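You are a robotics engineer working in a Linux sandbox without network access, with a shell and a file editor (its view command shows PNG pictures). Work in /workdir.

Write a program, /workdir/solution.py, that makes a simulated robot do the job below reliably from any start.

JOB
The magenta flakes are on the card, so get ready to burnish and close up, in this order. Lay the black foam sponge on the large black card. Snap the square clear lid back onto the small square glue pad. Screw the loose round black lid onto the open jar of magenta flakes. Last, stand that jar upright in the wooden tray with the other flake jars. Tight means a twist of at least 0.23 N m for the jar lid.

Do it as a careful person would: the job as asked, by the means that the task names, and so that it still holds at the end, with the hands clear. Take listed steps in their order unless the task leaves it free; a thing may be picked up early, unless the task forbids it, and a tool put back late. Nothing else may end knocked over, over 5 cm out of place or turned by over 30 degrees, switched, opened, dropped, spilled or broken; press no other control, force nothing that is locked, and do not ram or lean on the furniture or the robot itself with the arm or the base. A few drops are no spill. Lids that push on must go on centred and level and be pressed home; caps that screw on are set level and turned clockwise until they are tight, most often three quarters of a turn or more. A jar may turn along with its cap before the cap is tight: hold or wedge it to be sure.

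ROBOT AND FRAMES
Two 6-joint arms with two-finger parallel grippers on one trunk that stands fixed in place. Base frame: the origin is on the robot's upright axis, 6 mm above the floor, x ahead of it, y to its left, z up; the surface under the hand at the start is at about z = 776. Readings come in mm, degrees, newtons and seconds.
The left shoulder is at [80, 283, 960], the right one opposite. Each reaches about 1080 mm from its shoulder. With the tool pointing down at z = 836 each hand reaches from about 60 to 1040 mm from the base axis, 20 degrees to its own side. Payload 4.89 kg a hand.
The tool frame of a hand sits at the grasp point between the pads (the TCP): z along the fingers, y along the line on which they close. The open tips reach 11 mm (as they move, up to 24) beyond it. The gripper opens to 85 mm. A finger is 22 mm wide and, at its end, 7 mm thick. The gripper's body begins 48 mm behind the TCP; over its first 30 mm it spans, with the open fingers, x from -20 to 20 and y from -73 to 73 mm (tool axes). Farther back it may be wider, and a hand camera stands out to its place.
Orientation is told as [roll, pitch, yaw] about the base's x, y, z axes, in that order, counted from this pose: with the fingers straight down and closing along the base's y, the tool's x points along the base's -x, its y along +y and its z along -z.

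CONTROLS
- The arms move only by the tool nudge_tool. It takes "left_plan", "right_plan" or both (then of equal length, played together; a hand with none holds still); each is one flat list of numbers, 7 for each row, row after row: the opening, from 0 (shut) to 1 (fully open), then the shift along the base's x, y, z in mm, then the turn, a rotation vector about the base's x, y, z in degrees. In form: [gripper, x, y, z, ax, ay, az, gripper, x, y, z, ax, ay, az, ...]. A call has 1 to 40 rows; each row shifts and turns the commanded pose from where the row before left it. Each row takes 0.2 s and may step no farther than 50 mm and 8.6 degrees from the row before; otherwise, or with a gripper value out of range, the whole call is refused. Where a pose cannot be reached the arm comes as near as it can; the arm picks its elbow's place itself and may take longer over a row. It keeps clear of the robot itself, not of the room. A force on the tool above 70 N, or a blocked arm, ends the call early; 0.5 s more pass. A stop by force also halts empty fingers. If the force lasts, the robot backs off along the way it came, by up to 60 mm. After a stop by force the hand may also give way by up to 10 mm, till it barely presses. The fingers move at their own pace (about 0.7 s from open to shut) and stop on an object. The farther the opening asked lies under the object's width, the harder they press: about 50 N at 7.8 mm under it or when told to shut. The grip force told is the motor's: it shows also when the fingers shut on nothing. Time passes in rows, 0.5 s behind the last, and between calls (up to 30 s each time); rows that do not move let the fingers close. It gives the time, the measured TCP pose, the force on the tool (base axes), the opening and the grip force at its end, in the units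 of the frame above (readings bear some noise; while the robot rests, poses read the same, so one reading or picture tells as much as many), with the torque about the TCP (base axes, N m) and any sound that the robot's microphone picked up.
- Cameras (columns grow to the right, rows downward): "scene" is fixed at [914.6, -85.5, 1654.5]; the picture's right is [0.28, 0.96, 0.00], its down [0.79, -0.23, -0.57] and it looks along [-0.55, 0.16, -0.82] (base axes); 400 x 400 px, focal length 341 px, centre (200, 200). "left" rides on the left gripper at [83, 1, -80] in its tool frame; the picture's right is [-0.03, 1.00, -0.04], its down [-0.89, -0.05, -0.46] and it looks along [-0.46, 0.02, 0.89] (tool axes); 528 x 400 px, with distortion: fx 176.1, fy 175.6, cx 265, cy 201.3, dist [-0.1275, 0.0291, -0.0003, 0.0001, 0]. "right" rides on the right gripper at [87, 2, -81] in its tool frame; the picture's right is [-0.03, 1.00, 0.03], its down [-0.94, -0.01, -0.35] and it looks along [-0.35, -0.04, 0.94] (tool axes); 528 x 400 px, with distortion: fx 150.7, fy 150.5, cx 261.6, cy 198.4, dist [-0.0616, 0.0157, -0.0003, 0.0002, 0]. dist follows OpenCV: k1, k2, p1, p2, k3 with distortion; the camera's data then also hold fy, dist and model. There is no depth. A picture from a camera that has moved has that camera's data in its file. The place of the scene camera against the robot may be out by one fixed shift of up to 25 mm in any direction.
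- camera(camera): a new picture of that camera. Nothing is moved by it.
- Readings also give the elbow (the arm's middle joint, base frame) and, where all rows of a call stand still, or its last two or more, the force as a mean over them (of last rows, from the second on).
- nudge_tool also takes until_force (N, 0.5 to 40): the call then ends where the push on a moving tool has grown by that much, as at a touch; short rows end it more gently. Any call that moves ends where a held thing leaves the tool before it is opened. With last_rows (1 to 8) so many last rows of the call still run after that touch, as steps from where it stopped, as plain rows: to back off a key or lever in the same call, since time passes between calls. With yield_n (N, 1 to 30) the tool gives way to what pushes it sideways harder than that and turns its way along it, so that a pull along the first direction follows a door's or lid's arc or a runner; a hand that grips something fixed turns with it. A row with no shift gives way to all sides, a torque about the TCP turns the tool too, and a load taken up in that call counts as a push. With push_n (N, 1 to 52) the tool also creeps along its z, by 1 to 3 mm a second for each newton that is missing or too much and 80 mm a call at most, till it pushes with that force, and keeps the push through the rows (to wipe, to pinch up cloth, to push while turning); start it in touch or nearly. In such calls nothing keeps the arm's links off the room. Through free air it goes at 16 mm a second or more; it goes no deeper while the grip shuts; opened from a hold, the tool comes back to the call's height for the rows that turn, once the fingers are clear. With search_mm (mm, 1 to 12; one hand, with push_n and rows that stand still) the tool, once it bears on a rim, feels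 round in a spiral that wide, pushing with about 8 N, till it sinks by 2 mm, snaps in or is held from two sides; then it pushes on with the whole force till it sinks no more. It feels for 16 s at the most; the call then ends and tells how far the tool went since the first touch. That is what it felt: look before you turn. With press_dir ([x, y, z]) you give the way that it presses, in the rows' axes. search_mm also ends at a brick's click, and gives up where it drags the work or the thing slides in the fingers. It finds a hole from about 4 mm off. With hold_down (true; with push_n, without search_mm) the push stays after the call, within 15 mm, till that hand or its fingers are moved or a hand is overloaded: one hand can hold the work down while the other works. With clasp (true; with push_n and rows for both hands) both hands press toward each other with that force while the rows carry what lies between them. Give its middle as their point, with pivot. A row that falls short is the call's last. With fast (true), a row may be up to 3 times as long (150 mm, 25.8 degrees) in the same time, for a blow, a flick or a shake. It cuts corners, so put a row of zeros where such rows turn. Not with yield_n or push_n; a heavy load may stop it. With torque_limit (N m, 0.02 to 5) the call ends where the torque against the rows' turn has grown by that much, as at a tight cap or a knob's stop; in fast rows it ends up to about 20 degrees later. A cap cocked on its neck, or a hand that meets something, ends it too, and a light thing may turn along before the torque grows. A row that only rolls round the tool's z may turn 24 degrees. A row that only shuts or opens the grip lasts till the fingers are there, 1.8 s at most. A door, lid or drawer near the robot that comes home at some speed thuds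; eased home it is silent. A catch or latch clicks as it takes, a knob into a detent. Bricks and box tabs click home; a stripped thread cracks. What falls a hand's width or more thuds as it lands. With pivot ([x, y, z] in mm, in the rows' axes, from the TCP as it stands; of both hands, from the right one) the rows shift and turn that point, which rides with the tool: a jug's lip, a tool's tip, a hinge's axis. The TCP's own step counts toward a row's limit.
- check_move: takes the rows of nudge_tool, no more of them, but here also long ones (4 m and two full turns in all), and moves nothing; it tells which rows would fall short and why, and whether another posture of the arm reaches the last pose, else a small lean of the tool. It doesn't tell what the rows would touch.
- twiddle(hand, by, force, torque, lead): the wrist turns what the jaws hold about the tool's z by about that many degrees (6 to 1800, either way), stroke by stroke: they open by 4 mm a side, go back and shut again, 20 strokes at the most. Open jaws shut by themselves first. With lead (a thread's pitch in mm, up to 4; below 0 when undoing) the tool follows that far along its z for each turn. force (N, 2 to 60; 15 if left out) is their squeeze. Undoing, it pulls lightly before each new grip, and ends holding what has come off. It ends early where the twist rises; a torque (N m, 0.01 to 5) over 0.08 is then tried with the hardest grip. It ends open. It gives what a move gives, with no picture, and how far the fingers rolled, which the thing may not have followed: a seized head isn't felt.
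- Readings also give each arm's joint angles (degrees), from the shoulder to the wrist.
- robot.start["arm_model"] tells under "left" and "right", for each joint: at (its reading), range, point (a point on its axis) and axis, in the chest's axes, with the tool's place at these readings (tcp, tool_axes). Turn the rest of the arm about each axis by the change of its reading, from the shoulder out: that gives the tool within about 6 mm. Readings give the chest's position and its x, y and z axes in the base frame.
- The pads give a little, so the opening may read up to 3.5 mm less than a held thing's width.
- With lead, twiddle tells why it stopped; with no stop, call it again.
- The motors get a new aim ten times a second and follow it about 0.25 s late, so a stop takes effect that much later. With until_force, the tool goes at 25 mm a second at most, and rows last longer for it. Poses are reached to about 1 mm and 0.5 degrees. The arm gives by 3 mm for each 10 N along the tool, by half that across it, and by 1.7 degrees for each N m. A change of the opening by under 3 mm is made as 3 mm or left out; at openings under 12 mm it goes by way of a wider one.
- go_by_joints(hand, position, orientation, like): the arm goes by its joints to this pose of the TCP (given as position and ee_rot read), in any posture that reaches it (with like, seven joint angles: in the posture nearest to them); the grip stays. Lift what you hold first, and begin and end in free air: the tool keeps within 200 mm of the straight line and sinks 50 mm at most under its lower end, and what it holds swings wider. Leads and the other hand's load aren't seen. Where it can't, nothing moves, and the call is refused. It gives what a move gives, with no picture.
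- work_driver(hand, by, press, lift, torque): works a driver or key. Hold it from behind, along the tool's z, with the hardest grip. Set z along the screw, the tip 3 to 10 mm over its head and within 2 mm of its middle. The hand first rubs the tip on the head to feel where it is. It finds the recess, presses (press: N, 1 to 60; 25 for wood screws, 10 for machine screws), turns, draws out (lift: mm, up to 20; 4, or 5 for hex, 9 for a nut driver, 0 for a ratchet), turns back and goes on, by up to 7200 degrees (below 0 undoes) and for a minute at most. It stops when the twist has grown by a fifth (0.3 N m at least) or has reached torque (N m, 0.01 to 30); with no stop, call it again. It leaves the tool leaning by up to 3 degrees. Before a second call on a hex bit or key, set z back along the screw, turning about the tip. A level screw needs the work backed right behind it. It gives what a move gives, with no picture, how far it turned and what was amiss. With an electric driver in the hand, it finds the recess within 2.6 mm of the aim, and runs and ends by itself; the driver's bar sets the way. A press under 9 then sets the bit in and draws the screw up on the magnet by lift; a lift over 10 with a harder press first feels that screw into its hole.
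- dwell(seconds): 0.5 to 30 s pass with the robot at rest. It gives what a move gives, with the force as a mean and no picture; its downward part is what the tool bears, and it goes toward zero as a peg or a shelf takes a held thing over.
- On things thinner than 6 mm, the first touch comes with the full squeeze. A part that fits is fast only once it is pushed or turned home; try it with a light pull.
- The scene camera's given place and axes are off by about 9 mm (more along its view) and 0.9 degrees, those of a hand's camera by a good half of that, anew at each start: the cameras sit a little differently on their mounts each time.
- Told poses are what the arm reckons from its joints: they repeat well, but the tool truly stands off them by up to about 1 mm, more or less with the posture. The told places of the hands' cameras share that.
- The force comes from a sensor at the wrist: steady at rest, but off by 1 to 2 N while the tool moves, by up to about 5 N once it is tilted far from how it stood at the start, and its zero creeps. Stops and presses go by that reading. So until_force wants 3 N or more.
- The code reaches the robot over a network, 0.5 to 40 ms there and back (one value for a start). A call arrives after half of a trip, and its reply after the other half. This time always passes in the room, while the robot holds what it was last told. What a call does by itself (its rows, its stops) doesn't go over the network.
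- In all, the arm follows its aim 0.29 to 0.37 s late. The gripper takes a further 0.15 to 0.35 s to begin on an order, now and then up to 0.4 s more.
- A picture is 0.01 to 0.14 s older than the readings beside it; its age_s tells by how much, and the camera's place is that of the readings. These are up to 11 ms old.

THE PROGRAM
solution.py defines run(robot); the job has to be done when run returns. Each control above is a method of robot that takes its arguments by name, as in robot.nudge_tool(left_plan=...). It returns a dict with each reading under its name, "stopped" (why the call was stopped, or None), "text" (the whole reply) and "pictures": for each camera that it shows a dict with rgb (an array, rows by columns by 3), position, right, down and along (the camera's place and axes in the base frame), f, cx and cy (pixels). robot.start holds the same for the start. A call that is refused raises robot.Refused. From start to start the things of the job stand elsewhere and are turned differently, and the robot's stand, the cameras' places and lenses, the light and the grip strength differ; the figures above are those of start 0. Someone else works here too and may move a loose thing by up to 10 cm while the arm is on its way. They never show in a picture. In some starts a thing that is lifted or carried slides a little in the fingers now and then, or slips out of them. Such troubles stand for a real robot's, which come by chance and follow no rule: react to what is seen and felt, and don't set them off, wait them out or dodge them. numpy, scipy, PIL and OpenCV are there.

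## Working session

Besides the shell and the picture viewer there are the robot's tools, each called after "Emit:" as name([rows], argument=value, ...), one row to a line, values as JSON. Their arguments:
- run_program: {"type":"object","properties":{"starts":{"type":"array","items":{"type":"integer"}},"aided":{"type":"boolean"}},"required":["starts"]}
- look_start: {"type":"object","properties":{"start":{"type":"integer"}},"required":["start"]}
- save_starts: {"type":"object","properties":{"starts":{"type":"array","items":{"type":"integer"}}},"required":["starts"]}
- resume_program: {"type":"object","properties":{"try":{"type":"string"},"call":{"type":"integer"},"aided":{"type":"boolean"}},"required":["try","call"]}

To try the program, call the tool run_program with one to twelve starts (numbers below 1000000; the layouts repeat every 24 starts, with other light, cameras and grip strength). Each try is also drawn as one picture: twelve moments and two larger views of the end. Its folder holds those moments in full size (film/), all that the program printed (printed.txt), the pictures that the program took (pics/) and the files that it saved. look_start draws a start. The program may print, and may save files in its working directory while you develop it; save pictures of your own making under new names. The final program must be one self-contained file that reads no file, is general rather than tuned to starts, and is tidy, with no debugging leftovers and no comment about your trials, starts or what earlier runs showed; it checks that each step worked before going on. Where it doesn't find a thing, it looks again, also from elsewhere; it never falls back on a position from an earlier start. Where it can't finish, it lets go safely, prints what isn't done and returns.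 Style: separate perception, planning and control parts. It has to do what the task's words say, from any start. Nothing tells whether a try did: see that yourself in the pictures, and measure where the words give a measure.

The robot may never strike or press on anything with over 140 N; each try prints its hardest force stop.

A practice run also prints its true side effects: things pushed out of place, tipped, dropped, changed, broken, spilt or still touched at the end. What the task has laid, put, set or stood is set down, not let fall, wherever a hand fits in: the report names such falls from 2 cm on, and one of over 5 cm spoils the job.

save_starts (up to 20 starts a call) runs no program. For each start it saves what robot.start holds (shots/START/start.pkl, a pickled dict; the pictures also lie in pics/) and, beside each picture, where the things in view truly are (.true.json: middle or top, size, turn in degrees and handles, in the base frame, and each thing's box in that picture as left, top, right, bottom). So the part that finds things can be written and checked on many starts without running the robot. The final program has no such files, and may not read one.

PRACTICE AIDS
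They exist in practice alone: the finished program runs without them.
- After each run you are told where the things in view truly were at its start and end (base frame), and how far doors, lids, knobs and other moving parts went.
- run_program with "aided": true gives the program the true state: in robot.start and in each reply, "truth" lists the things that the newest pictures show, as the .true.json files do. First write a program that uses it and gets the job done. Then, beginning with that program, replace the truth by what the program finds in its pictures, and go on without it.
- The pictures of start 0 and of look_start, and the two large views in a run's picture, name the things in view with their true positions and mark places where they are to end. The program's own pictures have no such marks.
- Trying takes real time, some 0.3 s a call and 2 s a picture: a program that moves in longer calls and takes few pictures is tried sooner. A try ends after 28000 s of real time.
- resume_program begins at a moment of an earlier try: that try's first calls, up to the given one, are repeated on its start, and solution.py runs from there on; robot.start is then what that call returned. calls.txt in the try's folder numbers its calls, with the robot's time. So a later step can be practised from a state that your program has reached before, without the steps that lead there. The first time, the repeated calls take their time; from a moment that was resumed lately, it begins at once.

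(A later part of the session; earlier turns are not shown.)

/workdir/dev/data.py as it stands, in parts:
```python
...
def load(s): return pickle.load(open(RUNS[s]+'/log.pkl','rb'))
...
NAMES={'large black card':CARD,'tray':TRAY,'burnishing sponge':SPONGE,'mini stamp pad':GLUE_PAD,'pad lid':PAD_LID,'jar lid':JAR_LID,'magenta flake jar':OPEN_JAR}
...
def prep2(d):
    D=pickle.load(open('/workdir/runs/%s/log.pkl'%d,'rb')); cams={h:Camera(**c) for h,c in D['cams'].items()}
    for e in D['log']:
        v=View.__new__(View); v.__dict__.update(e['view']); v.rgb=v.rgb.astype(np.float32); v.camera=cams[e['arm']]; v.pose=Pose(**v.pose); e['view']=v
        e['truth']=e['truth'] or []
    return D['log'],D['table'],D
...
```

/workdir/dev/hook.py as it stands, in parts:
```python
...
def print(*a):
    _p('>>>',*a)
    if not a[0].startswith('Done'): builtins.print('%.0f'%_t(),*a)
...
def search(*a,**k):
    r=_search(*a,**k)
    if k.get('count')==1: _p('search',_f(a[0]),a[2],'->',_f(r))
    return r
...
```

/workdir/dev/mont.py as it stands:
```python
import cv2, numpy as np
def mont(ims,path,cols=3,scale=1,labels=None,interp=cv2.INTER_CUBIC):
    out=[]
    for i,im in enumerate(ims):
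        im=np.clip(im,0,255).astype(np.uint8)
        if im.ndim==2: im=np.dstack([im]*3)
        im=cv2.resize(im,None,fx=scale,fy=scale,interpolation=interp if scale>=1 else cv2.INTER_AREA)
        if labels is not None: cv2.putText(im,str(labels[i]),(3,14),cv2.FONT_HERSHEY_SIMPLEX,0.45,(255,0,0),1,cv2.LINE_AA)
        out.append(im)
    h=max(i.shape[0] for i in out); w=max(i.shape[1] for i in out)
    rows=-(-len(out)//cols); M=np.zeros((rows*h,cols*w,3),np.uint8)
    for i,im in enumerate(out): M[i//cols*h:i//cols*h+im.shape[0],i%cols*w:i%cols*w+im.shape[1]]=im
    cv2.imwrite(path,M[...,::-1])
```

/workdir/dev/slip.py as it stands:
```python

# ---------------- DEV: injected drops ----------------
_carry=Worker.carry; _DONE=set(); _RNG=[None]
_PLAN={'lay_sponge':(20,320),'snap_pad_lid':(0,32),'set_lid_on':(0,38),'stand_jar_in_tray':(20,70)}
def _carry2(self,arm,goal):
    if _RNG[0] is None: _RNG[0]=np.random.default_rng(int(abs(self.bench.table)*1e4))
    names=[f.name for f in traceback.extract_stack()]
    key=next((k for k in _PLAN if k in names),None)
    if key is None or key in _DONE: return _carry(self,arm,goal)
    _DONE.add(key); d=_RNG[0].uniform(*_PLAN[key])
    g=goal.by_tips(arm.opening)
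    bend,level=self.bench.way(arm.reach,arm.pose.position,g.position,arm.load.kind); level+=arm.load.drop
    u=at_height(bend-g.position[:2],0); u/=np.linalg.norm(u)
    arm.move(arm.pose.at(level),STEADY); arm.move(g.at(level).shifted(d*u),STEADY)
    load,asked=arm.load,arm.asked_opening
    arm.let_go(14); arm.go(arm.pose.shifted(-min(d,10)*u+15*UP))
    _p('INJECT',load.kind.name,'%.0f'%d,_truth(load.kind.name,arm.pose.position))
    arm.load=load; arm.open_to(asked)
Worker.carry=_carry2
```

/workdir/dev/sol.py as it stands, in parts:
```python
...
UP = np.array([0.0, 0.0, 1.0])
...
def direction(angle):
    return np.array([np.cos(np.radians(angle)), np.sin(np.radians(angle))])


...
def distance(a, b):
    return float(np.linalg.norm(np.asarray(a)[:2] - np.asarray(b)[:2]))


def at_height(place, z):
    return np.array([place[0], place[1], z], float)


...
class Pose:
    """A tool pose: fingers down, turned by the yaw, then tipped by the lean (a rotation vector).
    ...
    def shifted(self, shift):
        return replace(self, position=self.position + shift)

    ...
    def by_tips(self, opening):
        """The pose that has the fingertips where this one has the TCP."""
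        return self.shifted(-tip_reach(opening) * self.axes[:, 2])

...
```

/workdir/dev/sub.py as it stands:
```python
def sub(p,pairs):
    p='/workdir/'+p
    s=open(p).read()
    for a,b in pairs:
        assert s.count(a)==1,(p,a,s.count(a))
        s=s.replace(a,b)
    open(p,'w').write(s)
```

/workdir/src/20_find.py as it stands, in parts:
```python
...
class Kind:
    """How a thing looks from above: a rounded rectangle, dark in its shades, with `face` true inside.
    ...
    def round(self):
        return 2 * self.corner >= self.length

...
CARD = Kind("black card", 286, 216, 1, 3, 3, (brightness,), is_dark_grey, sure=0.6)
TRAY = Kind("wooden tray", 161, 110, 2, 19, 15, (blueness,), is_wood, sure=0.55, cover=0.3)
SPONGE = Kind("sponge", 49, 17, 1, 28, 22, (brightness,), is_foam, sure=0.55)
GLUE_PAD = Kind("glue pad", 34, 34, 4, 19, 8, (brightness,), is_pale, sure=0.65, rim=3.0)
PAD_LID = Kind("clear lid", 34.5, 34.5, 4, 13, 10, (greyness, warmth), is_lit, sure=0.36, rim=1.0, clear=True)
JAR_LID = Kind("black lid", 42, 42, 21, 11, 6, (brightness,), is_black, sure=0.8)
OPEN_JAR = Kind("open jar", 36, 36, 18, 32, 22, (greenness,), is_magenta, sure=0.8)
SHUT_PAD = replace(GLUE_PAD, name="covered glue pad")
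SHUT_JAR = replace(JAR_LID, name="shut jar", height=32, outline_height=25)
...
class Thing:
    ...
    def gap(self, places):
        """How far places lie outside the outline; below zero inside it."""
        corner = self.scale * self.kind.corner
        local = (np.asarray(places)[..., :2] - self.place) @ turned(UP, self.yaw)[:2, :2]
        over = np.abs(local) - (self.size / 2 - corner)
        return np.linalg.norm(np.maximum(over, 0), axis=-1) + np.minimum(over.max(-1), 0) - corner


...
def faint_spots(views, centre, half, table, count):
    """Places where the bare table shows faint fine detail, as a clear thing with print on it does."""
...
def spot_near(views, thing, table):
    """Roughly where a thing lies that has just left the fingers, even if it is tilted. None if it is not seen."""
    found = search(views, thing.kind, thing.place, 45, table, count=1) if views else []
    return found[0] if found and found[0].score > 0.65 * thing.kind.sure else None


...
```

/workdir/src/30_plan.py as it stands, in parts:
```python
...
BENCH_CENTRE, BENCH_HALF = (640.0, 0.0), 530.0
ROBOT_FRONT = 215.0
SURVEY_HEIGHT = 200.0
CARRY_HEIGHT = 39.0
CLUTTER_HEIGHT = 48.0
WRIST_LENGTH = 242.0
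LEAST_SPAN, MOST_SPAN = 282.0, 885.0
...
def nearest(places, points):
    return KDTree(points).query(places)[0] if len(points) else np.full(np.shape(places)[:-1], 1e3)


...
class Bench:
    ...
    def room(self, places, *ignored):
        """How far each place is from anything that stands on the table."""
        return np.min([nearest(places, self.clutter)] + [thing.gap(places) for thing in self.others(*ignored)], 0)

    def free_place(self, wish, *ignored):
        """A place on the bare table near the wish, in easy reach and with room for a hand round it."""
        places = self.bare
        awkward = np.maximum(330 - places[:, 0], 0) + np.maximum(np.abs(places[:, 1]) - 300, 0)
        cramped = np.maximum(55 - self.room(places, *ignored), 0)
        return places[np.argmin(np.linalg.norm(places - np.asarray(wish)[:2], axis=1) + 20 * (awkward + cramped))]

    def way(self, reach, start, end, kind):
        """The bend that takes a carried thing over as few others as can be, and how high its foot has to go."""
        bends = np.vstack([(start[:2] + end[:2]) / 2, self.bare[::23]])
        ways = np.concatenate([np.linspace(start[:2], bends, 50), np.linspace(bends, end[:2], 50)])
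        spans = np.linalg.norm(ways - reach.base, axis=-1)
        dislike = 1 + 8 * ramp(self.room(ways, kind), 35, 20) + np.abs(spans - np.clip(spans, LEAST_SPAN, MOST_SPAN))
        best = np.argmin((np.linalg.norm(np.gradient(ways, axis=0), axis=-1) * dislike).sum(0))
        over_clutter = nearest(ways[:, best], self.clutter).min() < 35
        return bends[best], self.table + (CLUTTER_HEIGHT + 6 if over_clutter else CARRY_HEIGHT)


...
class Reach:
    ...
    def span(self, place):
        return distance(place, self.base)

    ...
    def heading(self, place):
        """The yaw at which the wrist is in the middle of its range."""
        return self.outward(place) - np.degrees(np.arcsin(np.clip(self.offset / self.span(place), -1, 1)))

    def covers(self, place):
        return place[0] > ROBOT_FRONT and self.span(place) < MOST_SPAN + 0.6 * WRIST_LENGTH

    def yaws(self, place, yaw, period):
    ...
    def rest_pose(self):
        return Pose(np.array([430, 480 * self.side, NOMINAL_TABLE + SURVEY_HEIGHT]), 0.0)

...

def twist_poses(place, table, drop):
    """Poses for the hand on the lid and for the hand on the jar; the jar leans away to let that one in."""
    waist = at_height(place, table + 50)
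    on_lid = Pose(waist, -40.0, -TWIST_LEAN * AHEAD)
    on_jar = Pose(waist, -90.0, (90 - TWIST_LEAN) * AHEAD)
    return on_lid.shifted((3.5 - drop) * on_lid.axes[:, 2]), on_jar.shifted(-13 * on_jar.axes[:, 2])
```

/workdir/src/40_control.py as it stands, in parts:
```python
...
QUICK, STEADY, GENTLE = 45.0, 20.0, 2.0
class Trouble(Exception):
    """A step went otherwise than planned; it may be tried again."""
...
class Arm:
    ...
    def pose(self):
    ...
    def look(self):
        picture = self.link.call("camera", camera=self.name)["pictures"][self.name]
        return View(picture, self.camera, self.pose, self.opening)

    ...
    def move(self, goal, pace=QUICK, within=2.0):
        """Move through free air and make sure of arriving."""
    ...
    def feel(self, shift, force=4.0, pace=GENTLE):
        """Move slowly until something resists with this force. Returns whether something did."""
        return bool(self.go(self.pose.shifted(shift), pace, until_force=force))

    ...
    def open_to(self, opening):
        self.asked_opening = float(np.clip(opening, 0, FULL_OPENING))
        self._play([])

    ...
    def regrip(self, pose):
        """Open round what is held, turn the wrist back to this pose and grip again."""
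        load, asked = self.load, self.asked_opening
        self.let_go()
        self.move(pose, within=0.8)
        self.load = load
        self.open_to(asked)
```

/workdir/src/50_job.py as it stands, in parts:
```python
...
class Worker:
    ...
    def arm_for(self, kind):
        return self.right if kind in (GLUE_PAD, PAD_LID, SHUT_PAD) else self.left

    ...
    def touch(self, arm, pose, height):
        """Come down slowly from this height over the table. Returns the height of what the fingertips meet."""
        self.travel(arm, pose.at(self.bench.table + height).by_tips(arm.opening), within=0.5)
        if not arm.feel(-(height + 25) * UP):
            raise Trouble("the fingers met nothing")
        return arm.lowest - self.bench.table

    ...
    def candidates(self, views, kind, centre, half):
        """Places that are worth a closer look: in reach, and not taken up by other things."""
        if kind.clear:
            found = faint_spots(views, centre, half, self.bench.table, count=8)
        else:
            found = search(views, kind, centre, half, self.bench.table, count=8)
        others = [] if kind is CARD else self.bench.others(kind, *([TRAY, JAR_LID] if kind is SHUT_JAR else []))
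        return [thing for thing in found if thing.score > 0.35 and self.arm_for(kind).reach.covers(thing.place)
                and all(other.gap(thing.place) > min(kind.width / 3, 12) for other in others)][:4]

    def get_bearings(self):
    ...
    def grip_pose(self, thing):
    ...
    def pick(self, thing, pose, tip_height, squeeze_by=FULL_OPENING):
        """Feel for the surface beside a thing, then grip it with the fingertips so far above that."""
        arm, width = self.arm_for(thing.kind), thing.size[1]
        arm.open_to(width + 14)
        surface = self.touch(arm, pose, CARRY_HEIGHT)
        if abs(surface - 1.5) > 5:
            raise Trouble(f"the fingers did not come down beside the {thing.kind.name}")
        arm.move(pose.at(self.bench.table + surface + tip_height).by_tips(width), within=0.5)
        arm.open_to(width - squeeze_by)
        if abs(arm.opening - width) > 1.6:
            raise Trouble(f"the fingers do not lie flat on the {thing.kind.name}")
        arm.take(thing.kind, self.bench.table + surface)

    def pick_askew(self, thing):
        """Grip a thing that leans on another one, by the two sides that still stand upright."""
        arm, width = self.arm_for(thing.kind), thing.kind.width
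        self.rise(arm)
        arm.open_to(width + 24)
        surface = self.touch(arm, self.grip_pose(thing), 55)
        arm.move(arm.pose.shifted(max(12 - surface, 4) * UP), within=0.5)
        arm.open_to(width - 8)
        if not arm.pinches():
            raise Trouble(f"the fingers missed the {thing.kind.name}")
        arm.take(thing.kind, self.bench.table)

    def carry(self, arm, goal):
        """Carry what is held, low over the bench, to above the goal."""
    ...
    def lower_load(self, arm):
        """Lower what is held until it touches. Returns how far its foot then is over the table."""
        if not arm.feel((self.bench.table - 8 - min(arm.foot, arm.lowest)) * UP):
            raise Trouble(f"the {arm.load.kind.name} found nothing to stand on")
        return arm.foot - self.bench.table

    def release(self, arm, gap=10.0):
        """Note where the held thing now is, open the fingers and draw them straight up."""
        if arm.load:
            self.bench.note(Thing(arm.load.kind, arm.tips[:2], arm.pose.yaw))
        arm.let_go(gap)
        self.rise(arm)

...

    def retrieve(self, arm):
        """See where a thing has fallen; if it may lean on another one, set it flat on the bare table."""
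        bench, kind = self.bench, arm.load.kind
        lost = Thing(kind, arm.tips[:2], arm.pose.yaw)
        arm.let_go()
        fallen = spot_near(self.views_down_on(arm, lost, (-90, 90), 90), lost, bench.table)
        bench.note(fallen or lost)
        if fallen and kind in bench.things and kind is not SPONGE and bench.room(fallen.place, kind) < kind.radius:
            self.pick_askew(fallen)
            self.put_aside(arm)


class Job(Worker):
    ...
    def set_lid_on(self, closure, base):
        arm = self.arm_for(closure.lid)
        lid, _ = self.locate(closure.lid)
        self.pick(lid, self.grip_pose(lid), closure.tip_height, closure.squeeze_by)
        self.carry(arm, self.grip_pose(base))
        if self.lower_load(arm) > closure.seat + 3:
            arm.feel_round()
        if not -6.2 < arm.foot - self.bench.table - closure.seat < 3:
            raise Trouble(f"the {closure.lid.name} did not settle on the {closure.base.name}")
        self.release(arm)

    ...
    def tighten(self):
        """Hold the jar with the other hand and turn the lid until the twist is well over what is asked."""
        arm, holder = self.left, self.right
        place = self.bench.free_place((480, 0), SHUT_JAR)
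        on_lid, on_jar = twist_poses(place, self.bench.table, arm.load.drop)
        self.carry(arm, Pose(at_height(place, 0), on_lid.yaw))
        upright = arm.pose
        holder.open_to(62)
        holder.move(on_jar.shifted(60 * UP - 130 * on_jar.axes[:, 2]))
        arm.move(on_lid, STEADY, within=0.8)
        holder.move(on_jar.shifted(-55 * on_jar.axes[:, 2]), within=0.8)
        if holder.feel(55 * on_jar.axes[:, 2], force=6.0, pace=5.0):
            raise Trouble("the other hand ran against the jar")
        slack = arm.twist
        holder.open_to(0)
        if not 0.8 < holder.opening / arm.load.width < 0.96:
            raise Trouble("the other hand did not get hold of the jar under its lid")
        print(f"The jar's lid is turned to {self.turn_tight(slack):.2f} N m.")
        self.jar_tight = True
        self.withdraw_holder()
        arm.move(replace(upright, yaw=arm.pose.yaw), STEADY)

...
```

```bash
cd /workdir/dev; cat > t_tall.py <<'E'
from data import *
import collections
R=collections.defaultdict(list)
for d in sorted(glob.glob('/workdir/runs/021_*')+glob.glob('/workdir/runs/018_*')):
    D=pickle.load(open(d+'/log.pkl','rb')); z=D['table']; T={}
    for e in D['log'][:24]:
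        for t in e['truth'] or []:
            T[t['name']]=t
    c=np.array(T['large black card'].get('centre',T['large black card'].get('top')))
    for n,t in T.items():
        p=t.get('centre',t.get('top'))
        if p is None: continue
        p=np.array(p); top=t['foot_top_z'][1]-z if 'foot_top_z' in t else (p[2]-z)*(2 if 'centre' in t else 1)
        R[n].append([*(p-c)[:2],top,*(list(t.get('size',[0,0]))[:2])])
for n,r in sorted(R.items(),key=lambda a:-np.max(np.array(a[1])[:,2])):
    r=np.array(r); print('%-28s n%2d dx %5.0f..%5.0f dy %5.0f..%5.0f top %4.0f size %s'%(n,len(r),r[:,0].min(),r[:,0].max(),r[:,1].min(),r[:,1].max(),r[:,2].max(),r[0,3:]))
E
python t_tall.py
```

```text
window box lid               n20 dx   293..  300 dy     1..   65 top  182 size [0. 0.]
pencil                       n10 dx   329..  438 dy   552..  620 top  176 size [172.   8.]
pen                          n14 dx   332..  412 dy   536..  589 top  147 size [142.  12.]
embosser lever               n 1 dx   282..  282 dy  -648.. -648 top  121 size [0. 0.]
heat tool switch             n14 dx   214..  324 dy  -544.. -485 top  120 size [0. 0.]
dial                         n 4 dx    82..  132 dy   709..  723 top   97 size [0. 0.]
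window box                   n20 dx   295..  303 dy    -1..   64 top   91 size [100. 100.]
large jar lid                n20 dx   290..  298 dy     4..   68 top   76 size [80. 80.]
large blue flake jar         n20 dx   290..  298 dy     4..   68 top   72 size [74. 74.]
box flap                     n18 dx   310..  445 dy   256..  370 top   69 size [0. 0.]
embossing heat tool          n17 dx   155..  262 dy  -526.. -481 top   56 size [209.  47.]
ring stamp                   n20 dx   -67..   29 dy   325..  435 top   48 size [24. 24.]
heart stamp                  n20 dx   -67..  104 dy   387..  496 top   48 size [24. 24.]
star stamp                   n20 dx   -18..  168 dy   400..  501 top   48 size [24. 24.]
adhesive sheet pack          n19 dx   311..  375 dy   209..  289 top   45 size [152. 172.]
kitchen scale tare button    n 4 dx  -130..  -56 dy   777..  827 top   40 size [0. 0.]
box dust tab                 n18 dx   215..  309 dy   298..  382 top   38 size [0. 0.]
tool set box                 n17 dx   321..  374 dy   195..  281 top   36 size [156. 214.]
kitchen timer                n 1 dx   132..  132 dy   710..  710 top   34 size [62. 62.]
jar lid                      n20 dx  -366.. -166 dy   -20..  405 top   34 size [42. 42.]
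burnishing sponge            n20 dx   107..  169 dy   275..  305 top   34 size [0. 0.]
green flake jar              n20 dx  -356.. -166 dy   131..  553 top   32 size [39. 39.]
gold flake jar               n19 dx  -366.. -155 dy   172..  530 top   32 size [39. 39.]
silver flake jar             n20 dx  -341.. -201 dy   145..  563 top   32 size [39. 39.]
small dish                   n20 dx  -100..   46 dy   630..  651 top   31 size [90. 88.]
magenta flake jar            n20 dx  -366.. -157 dy   -56..  377 top   28 size [39. 39.]
empty jar                    n19 dx   -41..   89 dy   537..  561 top   28 size [39. 39.]
soft mop brush               n20 dx  -145..  -55 dy   405..  426 top   22 size [15. 27.]
blister tray                 n20 dx   100..  162 dy   273..  302 top   21 size [ 76. 150.]
wooden jar tray              n20 dx  -349.. -185 dy   148..  539 top   19 size [154. 104.]
pen cap                      n20 dx   -16..   39 dy  -259.. -255 top   19 size [14. 14.]
glue pen                     n20 dx   -64..  -10 dy  -256.. -248 top   19 size [14. 16.]
mini stamp pad               n20 dx  -388.. -157 dy  -320..   92 top   16 size [35. 35.]
pad lid                      n20 dx  -281.. -216 dy  -268.. -222 top   14 size [35. 35.]
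embossing heat tool cord     n10 dx   406..  455 dy  -286.. -236 top   12 size [0. 0.]
large black card             n20 dx     0..    0 dy     0..    0 top    8 size [0. 0.]
paper sheet                  n20 dx    26..   32 dy    26..   33 top    7 size [0. 0.]
non-stick sheet              n20 dx   249..  302 dy  -279.. -219 top    7 size [0. 0.]
small non-stick sheet        n20 dx   142..  201 dy  -298.. -260 top    6 size [0. 0.]
card blank                   n20 dx   -91..   28 dy  -687.. -551 top    2 size [0. 0.]
```

```bash
cd /workdir/dev; cat > t_cand.py <<'E'
from data import *
from multiprocessing import Pool
def one(d):
    L,z,D=prep2(d); V=[e['view'] for e in L[:16]]; T={}
    for e in L[:16]:
        for t in e['truth']:
            if t['name']=='jar lid' and t['foot_top_z'][0]>z+8: continue
            T[t['name']]=np.array(t.get('centre',t.get('top',[0,0,0])))
    out={}
    for n,k in NAMES.items():
        F=faint_spots(V,BENCH_CENTRE,BENCH_HALF,z,8) if k.clear else search(V,k,BENCH_CENTRE,BENCH_HALF,z,8)
        out[k.name]=[(distance(f.place,T[n])<20,round(f.score,2),*np.round(f.place-T['large black card'][:2]).astype(int).tolist()) for f in F if f.place[0]>215]
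    return d,out
if __name__=='__main__':
    ds=[os.path.basename(d) for d in sorted(glob.glob('/workdir/runs/021_*')+glob.glob('/workdir/runs/018_*')+glob.glob('/workdir/runs/022_*'))]
    R=Pool(4).map(one,ds)
    for k in R[0][1]:
        print(k,'true',sorted(max([f[1] for f in o[k] if f[0]],default=0) for d,o in R)[:6])
        print('   false',sorted([f[1:] for d,o in R for f in o[k] if not f[0]],reverse=True)[:14])
E
time python t_cand.py; nproc
```

```text
2multiprocessing.pool.RemoteTraceback: 
"""
Traceback (most recent call last):
  File "/workdir/dev/t_cand.py", line 12, in one
    out[k.name]=[(distance(f.place,T[n])<20,round(f.score,2),*np.round(f.place-T['large black card'][:2]).astype(int).tolist()) for f in F if f.place[0]>215]
                                   ~^^^
KeyError: 'tray'
"""

The above exception was the direct cause of the following exception:

Traceback (most recent call last):
  File "/workdir/dev/t_cand.py", line 16, in <module>
    R=Pool(4).map(one,ds)
KeyError: 'tray'

real	0m22.716s
user	0m40.495s
sys	0m2.692s
```

```bash
cd /workdir/dev; sed -i "s/    out={}/    out={}; T['tray']=T['wooden jar tray']/" t_cand.py; sed -i 's/Pool(4)/Pool(2)/; s/T\[n\])<20/T.get(n,np.zeros(3)))<20/' t_cand.py; time python t_cand.py
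```

```text
black card true [0.91, 0.91, 0.91, 0.92, 0.92, 0.92]
   false [(0.47, -514, 127), (0.32, 344, 272), (0.32, -509, 49), (0.3, 362, 249), (0.28, 350, 256), (0.27, 338, 272), (0.26, 364, 260), (0.25, 349, 243), (0.25, -509, 37), (0.24, 337, 101), (0.23, 349, 243), (0.21, 350, 256), (0.21, 347, 288), (0.2, 374, 64)]
wooden tray true [0.54, 0.57, 0.58, 0.58, 0.62, 0.63]
   false [(0.53, 249, -331), (0.53, 231, -344), (0.52, 262, -323), (0.52, 259, -323), (0.52, 159, -312), (0.51, 267, -323), (0.5, 253, -328), (0.5, 249, -331), (0.49, 324, -272), (0.49, 289, -289), (0.49, 253, -328), (0.49, 136, -323), (0.48, 279, -319), (0.48, 277, -310)]
sponge true [0.72, 0.74, 0.77, 0.77, 0.78, 0.79]
   false [(0.75, 447, 282), (0.74, 415, 230), (0.74, -253, -4), (0.73, -250, -22), (0.73, -253, -38), (0.72, 405, 162), (0.72, 403, 12), (0.71, 78, 547), (0.7, -243, -29), (0.7, -248, -9), (0.69, 457, 289), (0.68, 457, 243), (0.68, 447, 318), (0.68, -247, 12)]
glue pad true [0.66, 0.66, 0.66, 0.66, 0.68, 0.69]
   false [(0.54, 149, 458), (0.47, 80, 566), (0.47, 43, 562), (0.47, 41, 560), (0.46, -371, 188), (0.44, 26, 548), (0.44, 6, 569), (0.44, 5, 567), (0.44, -313, 199), (0.44, -358, 128), (0.43, -251, 492), (0.43, -268, 378), (0.42, -326, 390), (0.42, -354, 556)]
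clear lid true [1.94, 2.04, 2.18, 2.22, 2.28, 2.28]
   false [(2.43, -12, 655), (2.19, 268, 566), (2.17, 127, -483), (2.16, 152, -474), (2.12, 290, 554), (1.98, 160, -496), (1.98, -190, 92), (1.97, 277, 558), (1.97, -194, 446), (1.96, 145, -469), (1.94, 76, -496), (1.9, -14, 655), (1.87, 279, 558), (1.87, 2, 596)]
black lid true [0.83, 0.93, 0.94, 0.95, 0.96, 0.96]
   false [(0.75, 166, 282), (0.71, 354, 100), (0.69, 288, 190), (0.69, 258, 172), (0.68, 266, 174), (0.68, 133, 295), (0.67, 332, 80), (0.67, 330, 48), (0.67, 316, 292), (0.67, 315, 309), (0.67, 304, 338), (0.66, 288, 192), (0.66, 130, 304), (0.64, 258, 172)]
open jar true [0.85, 0.85, 0.87, 0.9, 0.91, 0.91]
   false [(0.64, -158, 478), (0.63, -108, 492), (0.62, -78, 495), (0.61, -137, 485), (0.6, 250, 168), (0.6, 246, 323), (0.58, 207, 305), (0.56, 268, 348), (0.56, 66, 40), (0.55, 254, 349), (0.55, 78, 29), (0.55, 76, 498), (0.55, 48, 490), (0.53, -129, 493)]
real	2m51.554s
user	4m44.888s
sys	0m7.834s
```

```bash
cd /workdir; grep -n -A14 "spot_near V2 <clear" runs/022_start30/debug.txt | cut -c1-330; grep -n -A22 "spot_near V2 <clear" runs/022_start24/debug.txt | cut -c1-250
```

```text
48: 243.0 spot_near V2 <clear lid [310.9 -43.9] y-4.1 s1.000 q0.00> 789.67 -> <clear lid [329.6 -82.2] y0.0 s1.000 q0.26> 
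49- 256.6   play right 41 {'until_force': 4.0} stopped in row 24  | P([329.7 -81.7 820. ] 90.0 [-0.3 -0.2]) F[ 0.2 -0.2  0.9] tw0.02 w58.4 sq0.1  
50- 256.6 touch  right P([329.6 -82.2 809.7] 90.0 [0. 0.]) 55 -> 10.55 
51- 259.0   play right 0 {} stopped in row 1 (right hand): the force on the tool passed its limit at 70 N (the readings are from after the stop); the commanded pose is now the measured one | P([330.  -81.6 825.7] 90.0 [-0.4 -0.2]) F[-1.  -0.2  6.2] tw0.02 w26.4 sq0.0  
52- 270.8 search V2 [310.8 -44. ] -> [<glue pad [310.4 -44.4] y83.6 s1.000 q0.91>]
53- 270.8 locate  glue pad -> [<glue pad [310.6 -43.8] y-4.5 s0.993 q0.91>,V2] TRUE [311.0, -44.0, 797.0] y85.0 t0 [790.0, 805.0]
54- 279.1 search V2 [329.6 -82.2] -> [<clear lid [330.2 -97.5] y0.0 s1.000 q0.58>]
55- 287.4 search V2 [330.2 -97.5] -> [<clear lid [329.9 -97.9] y0.0 s1.000 q0.61>]
56- 287.4 locate  clear lid -> [<clear lid [329.9 -97.6] y-1.6 s1.007 q0.61>,V2] TRUE [330.0, -98.0, 796.0] y-91.0 t0 [790.0, 802.0]
57- 302.6   play right 33 {'until_force': 4.0} stopped in row 23  | P([329.8 -98.1 811. ] 88.1 [0.  0.1]) F[-0.2 -0.6  0.8] tw0.02 w49.2 sq0.1  
58- 302.6 touch  right P([329.9 -97.6 809.7] 88.4 [0. 0.]) 39.00 -> -0.26 
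59- 308.6 take right clear lid 789.41 -> None | P([329.4 -97.3 816.3] 88.1 [ 0.2 -0.4]) F[0.1 0.2 0.2] tw0.02 w34.8 sq28.2  TRUE [330.0, -98.0, 796.0] y-92.0 t0 [790.0, 802.0]
60- 308.6 way   [329.4 -97.3 816.3] [310.6 -43.8 833.3] clear lid -> [[320.  -70.6],828.67] 
61- 310.2   play right 2 {}  | P([328.8 -97.5 855.6] 88.1 [ 0.2 -0.4]) F[ 0.3 -0.1 -0.2] tw-0.02 w34.8 sq28.0  TRUE [329.0, -98.0, 835.0] y-92.0 t0 [829.0, 841.0]
62- 311.6   play right 2 {}  | P([320.7 -70.9 855.6] 86.9 [-0.1  0.1]) F[ 0.2 -0.4  0.2] tw0.02 w34.8 sq27.8  TRUE [321.0, -71.0, 835.0] y-93.0 t1 [829.0, 842.0]
47: 250.7 spot_near V2 <clear lid [ 319.6 -201.7] y44.4 s1.000 q0.00> 773.39 -> <clear lid [ 323.3 -214. ] y28.4 s1.000 q0.29> 
48- 264.7   play right 41 {'until_force': 4.0} stopped in row 30  | P([ 323.1 -213.9  792.8] -61.5 [0.2 0. ]) F[-0.6  0.3  1.3] tw0.02 w58.5 sq0.3  
49- 264.7 touch  right P([ 323.3 -214.   793.4] -61.6 [0. 0.]) 55 -> -0.29 
50- 270.4 take right clear lid 773.39 -> None | P([ 323.1 -213.7  805. ] -61.5 [0.2 0. ]) F[-0.9 -0.4  0. ] tw0.00 w35.4 sq29.9  TRUE [323.0, -214.0, 787.0] y-62.0 t27 [774.0, 800.0]
51- 270.4 way   [ 323.1 -213.7  805. ] [ 359.  -248.1   23.6] clear lid -> [[ 341.1 -230.9],812.39] 
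52- 272.1   play right 2 {}  | P([ 323.1 -213.7  844.2] -61.5 [0.2 0. ]) F[-0.4 -0.2  0.3] tw0.00 w35.4 sq30.4  TRUE [323.0, -214.0, 826.0] y-62.0 t27 [813.0, 840.0]
53- 273.6   play right 2 {}  | P([ 340.8 -231.7  844.3] -61.5 [0.2 0. ]) F[-1.4 -0.3 -0.7] tw0.00 w35.4 sq29.6  TRUE [341.0, -232.0, 826.0] y-62.0 t27 [813.0, 839.0]
54- 275.2   play right 2 {}  | P([ 359.1 -247.6  844.2] -61.5 [0.2 0. ]) F[-0.7 -0.2  0.9] tw0.00 w35.4 sq30.1  TRUE [359.0, -248.0, 826.0] y-62.0 t27 [813.0, 839.0]
55- 276.5   play right 1 {}  | P([ 359.  -248.7  844.4] -61.5 [0.2 0. ]) F[-1.   0.6  0.1] tw0.01 w35.4 sq30.1  TRUE [359.0, -249.0, 826.0] y-62.0 t27 [813.0, 839.0]
56- 277.8   play right 1 {}  | P([ 359.  -247.7  843.3] -61.5 [0.2 0. ]) F[-0.3 -0.1  0. ] tw0.00 w35.4 sq29.7  TRUE [359.0, -248.0, 825.0] y-62.0 t27 [811.0, 838.0]
57- 283.0   play right 24 {'until_force': 4.0} stopped in row 23  | P([ 358.8 -247.5  805.3] -61.5 [ 0.3 -0.1]) F[-0.4  0.4  0.7] tw0.01 w35.4 sq29.8  TRUE [359.0, -248.0, 787.0] y-62.0 t27 [773.0, 800.0]
58- 283.0 lower_load  right -> 0.30 
59- 295.3 search V2 [ 311.3 -191.1] -> [<glue pad [ 309.5 -188.8] y51.4 s1.000 q0.94>]
60- 295.3 locate  glue pad -> [<glue pad [ 309.5 -189.4] y-40.0 s0.992 q0.94>,V2] TRUE [309.0, -189.0, 781.0] y50.0 t0 [773.0, 788.0]
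61- 303.9 search V2 [ 358.8 -247.4] -> [<clear lid [ 356.5 -243.7] y28.4 s1.000 q0.67>]
62- 303.9 locate  clear lid -> [<clear lid [ 356.6 -243.3] y28.3 s1.005 q0.67>,V2] TRUE [356.0, -243.0, 780.0] y-62.0 t0 [773.0, 786.0]
63- 318.7   play right 33 {'until_force': 4.0} stopped in row 23  | P([ 356.7 -243.2  794.6] 28.6 [ 0.1 -0.2]) F[0.1 0.5 0.9] tw0.03 w49.3 sq0.5  
64- 318.7 touch  right P([ 356.6 -243.3  793.4] 28.3 [0. 0.]) 39.00 -> -0.36 
65- 324.9 take right clear lid 773.03 -> None | P([ 356.8 -243.5  799.5] 28.6 [-0.4  0.3]) F[-0.5  0.4  0.4] tw0.01 w34.7 sq18.4  TRUE [357.0, -244.0, 780.0] y-61.0 t0 [774.0, 786.0]
66- 324.9 way   [ 356.8 -243.5  799.5] [ 309.5 -189.4  817.1] clear lid -> [[ 333.1 -216.5],812.39] 
67- 326.6   play right 2 {}  | P([ 355.9 -243.8  838.8] 28.6 [-0.4  0.3]) F[-1.  -1.  -0.5] tw0.01 w34.7 sq19.1  TRUE [356.0, -244.0, 820.0] y-61.0 t0 [813.0, 826.0]
68- 328.2   play right 2 {}  | P([ 333.9 -216.2  838.8] 39.2 [0.3 0.3]) F[ 0.  -0.5 -0.2] tw0.02 w34.7 sq18.8  TRUE [334.0, -216.0, 819.0] y-51.0 t1 [813.0, 826.0]
69- 329.7   play right 2 {}  | P([ 309.2 -189.1  838.8] 49.7 [-0.4  0. ]) F[-0.5  0.1  0.1] tw0.01 w34.7 sq19.3  TRUE [309.0, -189.0, 819.0] y-40.0 t0 [813.0, 826.0]
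```

```bash
cd /workdir/dev; cp -r ../src src_v3; python - <<'E'
from sub import sub
sub('src/20_find.py',[
('TRAY = Kind("wooden tray", 161, 110, 2, 19, 15,','TRAY = Kind("wooden tray", 161, 110, 2, 32, 15,'),
('GLUE_PAD = Kind("glue pad", 34, 34, 4, 19, 8,','GLUE_PAD = Kind("glue pad", 34, 34, 4, 15, 8,'),
('OPEN_JAR = Kind("open jar", 36, 36, 18, 32, 22,','OPEN_JAR = Kind("open jar", 36, 36, 18, 27, 22,'),
('name="covered glue pad")','name="covered glue pad", height=19)'),
('found = search(views, thing.kind, thing.place, 45, table, count=1) if views else []','found = search(views, thing.kind, thing.place, 85, table, count=1) if views else []'),
])
sub('src/30_plan.py',[
('CARRY_HEIGHT = 39.0\n','CARRY_CLEARANCE = 7.0\n'),
('ROBOT_FRONT = 215.0\n','BETWEEN_ARMS = (480.0, 0.0)\nROBOT_FRONT = 215.0\n'),
('''    def free_place(self, wish, *ignored):
        """A place on the bare table near the wish, in easy reach and with room for a hand round it."""
        places = self.bare
        awkward = np.maximum(330 - places[:, 0], 0) + np.maximum(np.abs(places[:, 1]) - 300, 0)
        cramped = np.maximum(55 - self.room(places, *ignored), 0)
''','''    def admits(self, thing):
        """Whether a thing may stand at its place: clear of the others, and short of the tall things at the back."""
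        kind = thing.kind
        if kind is CARD:
            return True
        farthest = self.things[CARD].place[0] + (1.25 * CARD.width if kind is SPONGE else 0)
        others = self.others(kind, *([TRAY, JAR_LID] if kind is SHUT_JAR else []))
        return thing.place[0] < farthest and all(other.gap(thing.place) > min(kind.width / 3, 12) for other in others)

    def free_place(self, wish, kind, room=55.0):
        """A place on the bare table near the wish, in easy reach and with room for a hand round it."""
        places = self.bare
        awkward = np.maximum(330 - places[:, 0], 0) + np.maximum(np.abs(places[:, 1]) - 300, 0)
        cramped = np.maximum(room - self.room(places, kind), 0)
'''),
('''        over_clutter = nearest(ways[:, best], self.clutter).min() < 35
        return bends[best], self.table + (CLUTTER_HEIGHT + 6 if over_clutter else CARRY_HEIGHT)
''','''        heights = [thing.kind.height for thing in self.others(kind) if thing.gap(ways[:, best]).min() < 40]
        heights += [kind.height, CLUTTER_HEIGHT * (nearest(ways[:, best], self.clutter).min() < 35)]
        return bends[best], self.table + max(heights) + CARRY_CLEARANCE
'''),
('''        return place[0] > ROBOT_FRONT and self.span(place) < MOST_SPAN + 0.6 * WRIST_LENGTH
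''','''        """Whether the hand can work at a place, and keeps off the other arm there."""
        in_reach = place[0] > ROBOT_FRONT and self.span(place) < MOST_SPAN + 0.6 * WRIST_LENGTH
        return in_reach and self.side * place[1] > -320
'''),
('np.array([430, 480 * self.side,','np.array([400, 600 * self.side,'),
('''def twist_poses(place, table, drop):''','''def quarter_turns(place, yaw, lid, table):
    """Pairs of poses that turn a lid over in the fingertips' corners: onto its edge, then onto its other face."""
    closing_line = at_height(direction(yaw + 90), 0)
    for height, corner in ((8.5, -6.0), (lid.width / 2, 6.0)):
        poses = [Pose(at_height(place, table + height), yaw, lean * closing_line) for lean in (-35, 55)]
        yield [pose.shifted(pose.axes @ [corner, 0, 5]).by_tips(lid.width) for pose in poses]


def twist_poses(place, table, drop):'''),
])
sub('src/50_job.py',[
('''        others = [] if kind is CARD else self.bench.others(kind, *([TRAY, JAR_LID] if kind is SHUT_JAR else []))
        return [thing for thing in found if thing.score > 0.35 and self.arm_for(kind).reach.covers(thing.place)
                and all(other.gap(thing.place) > min(kind.width / 3, 12) for other in others)][:4]
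''','''        return [thing for thing in found if thing.score > 0.7 * kind.sure and self.bench.admits(thing)
                and self.arm_for(kind).reach.covers(thing.place)][:4]
'''),
('"""Places that are worth a closer look: in reach, and not taken up by other things."""','"""The places that are worth a closer look."""'),
('surface = self.touch(arm, pose, CARRY_HEIGHT)','surface = self.touch(arm, pose, 40)'),
('max(12 - surface, 4)','max(12 - surface, 7)'),
('''    def retrieve(self, arm):''','''    def turn_over(self, arm):
        """Set the held lid down on its other face."""
        lid = arm.load.kind
        place = self.bench.free_place(BETWEEN_ARMS, lid, room=100)
        yaw = arm.reach.heading(place)
        self.carry(arm, Pose(at_height(place, 0), yaw))
        self.lower_load(arm)
        for before, after in quarter_turns(place, yaw, lid, self.bench.table):
            arm.regrip(before)
            arm.move(before.shifted(22 * UP), STEADY)
            arm.move(after.shifted(22 * UP), STEADY, within=0.8)
            arm.feel(-45 * UP)
        self.release(arm)

    def retrieve(self, arm):'''),
('''        self.pick(lid, self.grip_pose(lid), closure.tip_height, closure.squeeze_by)
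        self.carry(arm, self.grip_pose(base))
''','''        pose = self.grip_pose(lid)
        arm.open_to(0)
        hollow = self.touch(arm, pose, 40) < closure.lid.height / 2
        arm.move(arm.pose.shifted(30 * UP), STEADY)
        self.pick(lid, pose, closure.tip_height, closure.squeeze_by)
        if hollow:
            self.turn_over(arm)
            raise Trouble(f"the {closure.lid.name} lay upside down")
        self.carry(arm, self.grip_pose(base))
'''),
('self.bench.free_place((480, 0), SHUT_JAR)','self.bench.free_place(BETWEEN_ARMS, SHUT_JAR)'),
])
E
python - <<'E'
s=open('/workdir/dev/slip.py').read()
s=s.replace("'lay_sponge':(20,320),","").replace(",'stand_jar_in_tray':(20,70)","")
open('/workdir/dev/slip.py','w').write(s)
E
./build.sh hook slip
```

```text
1547 solution.py
```

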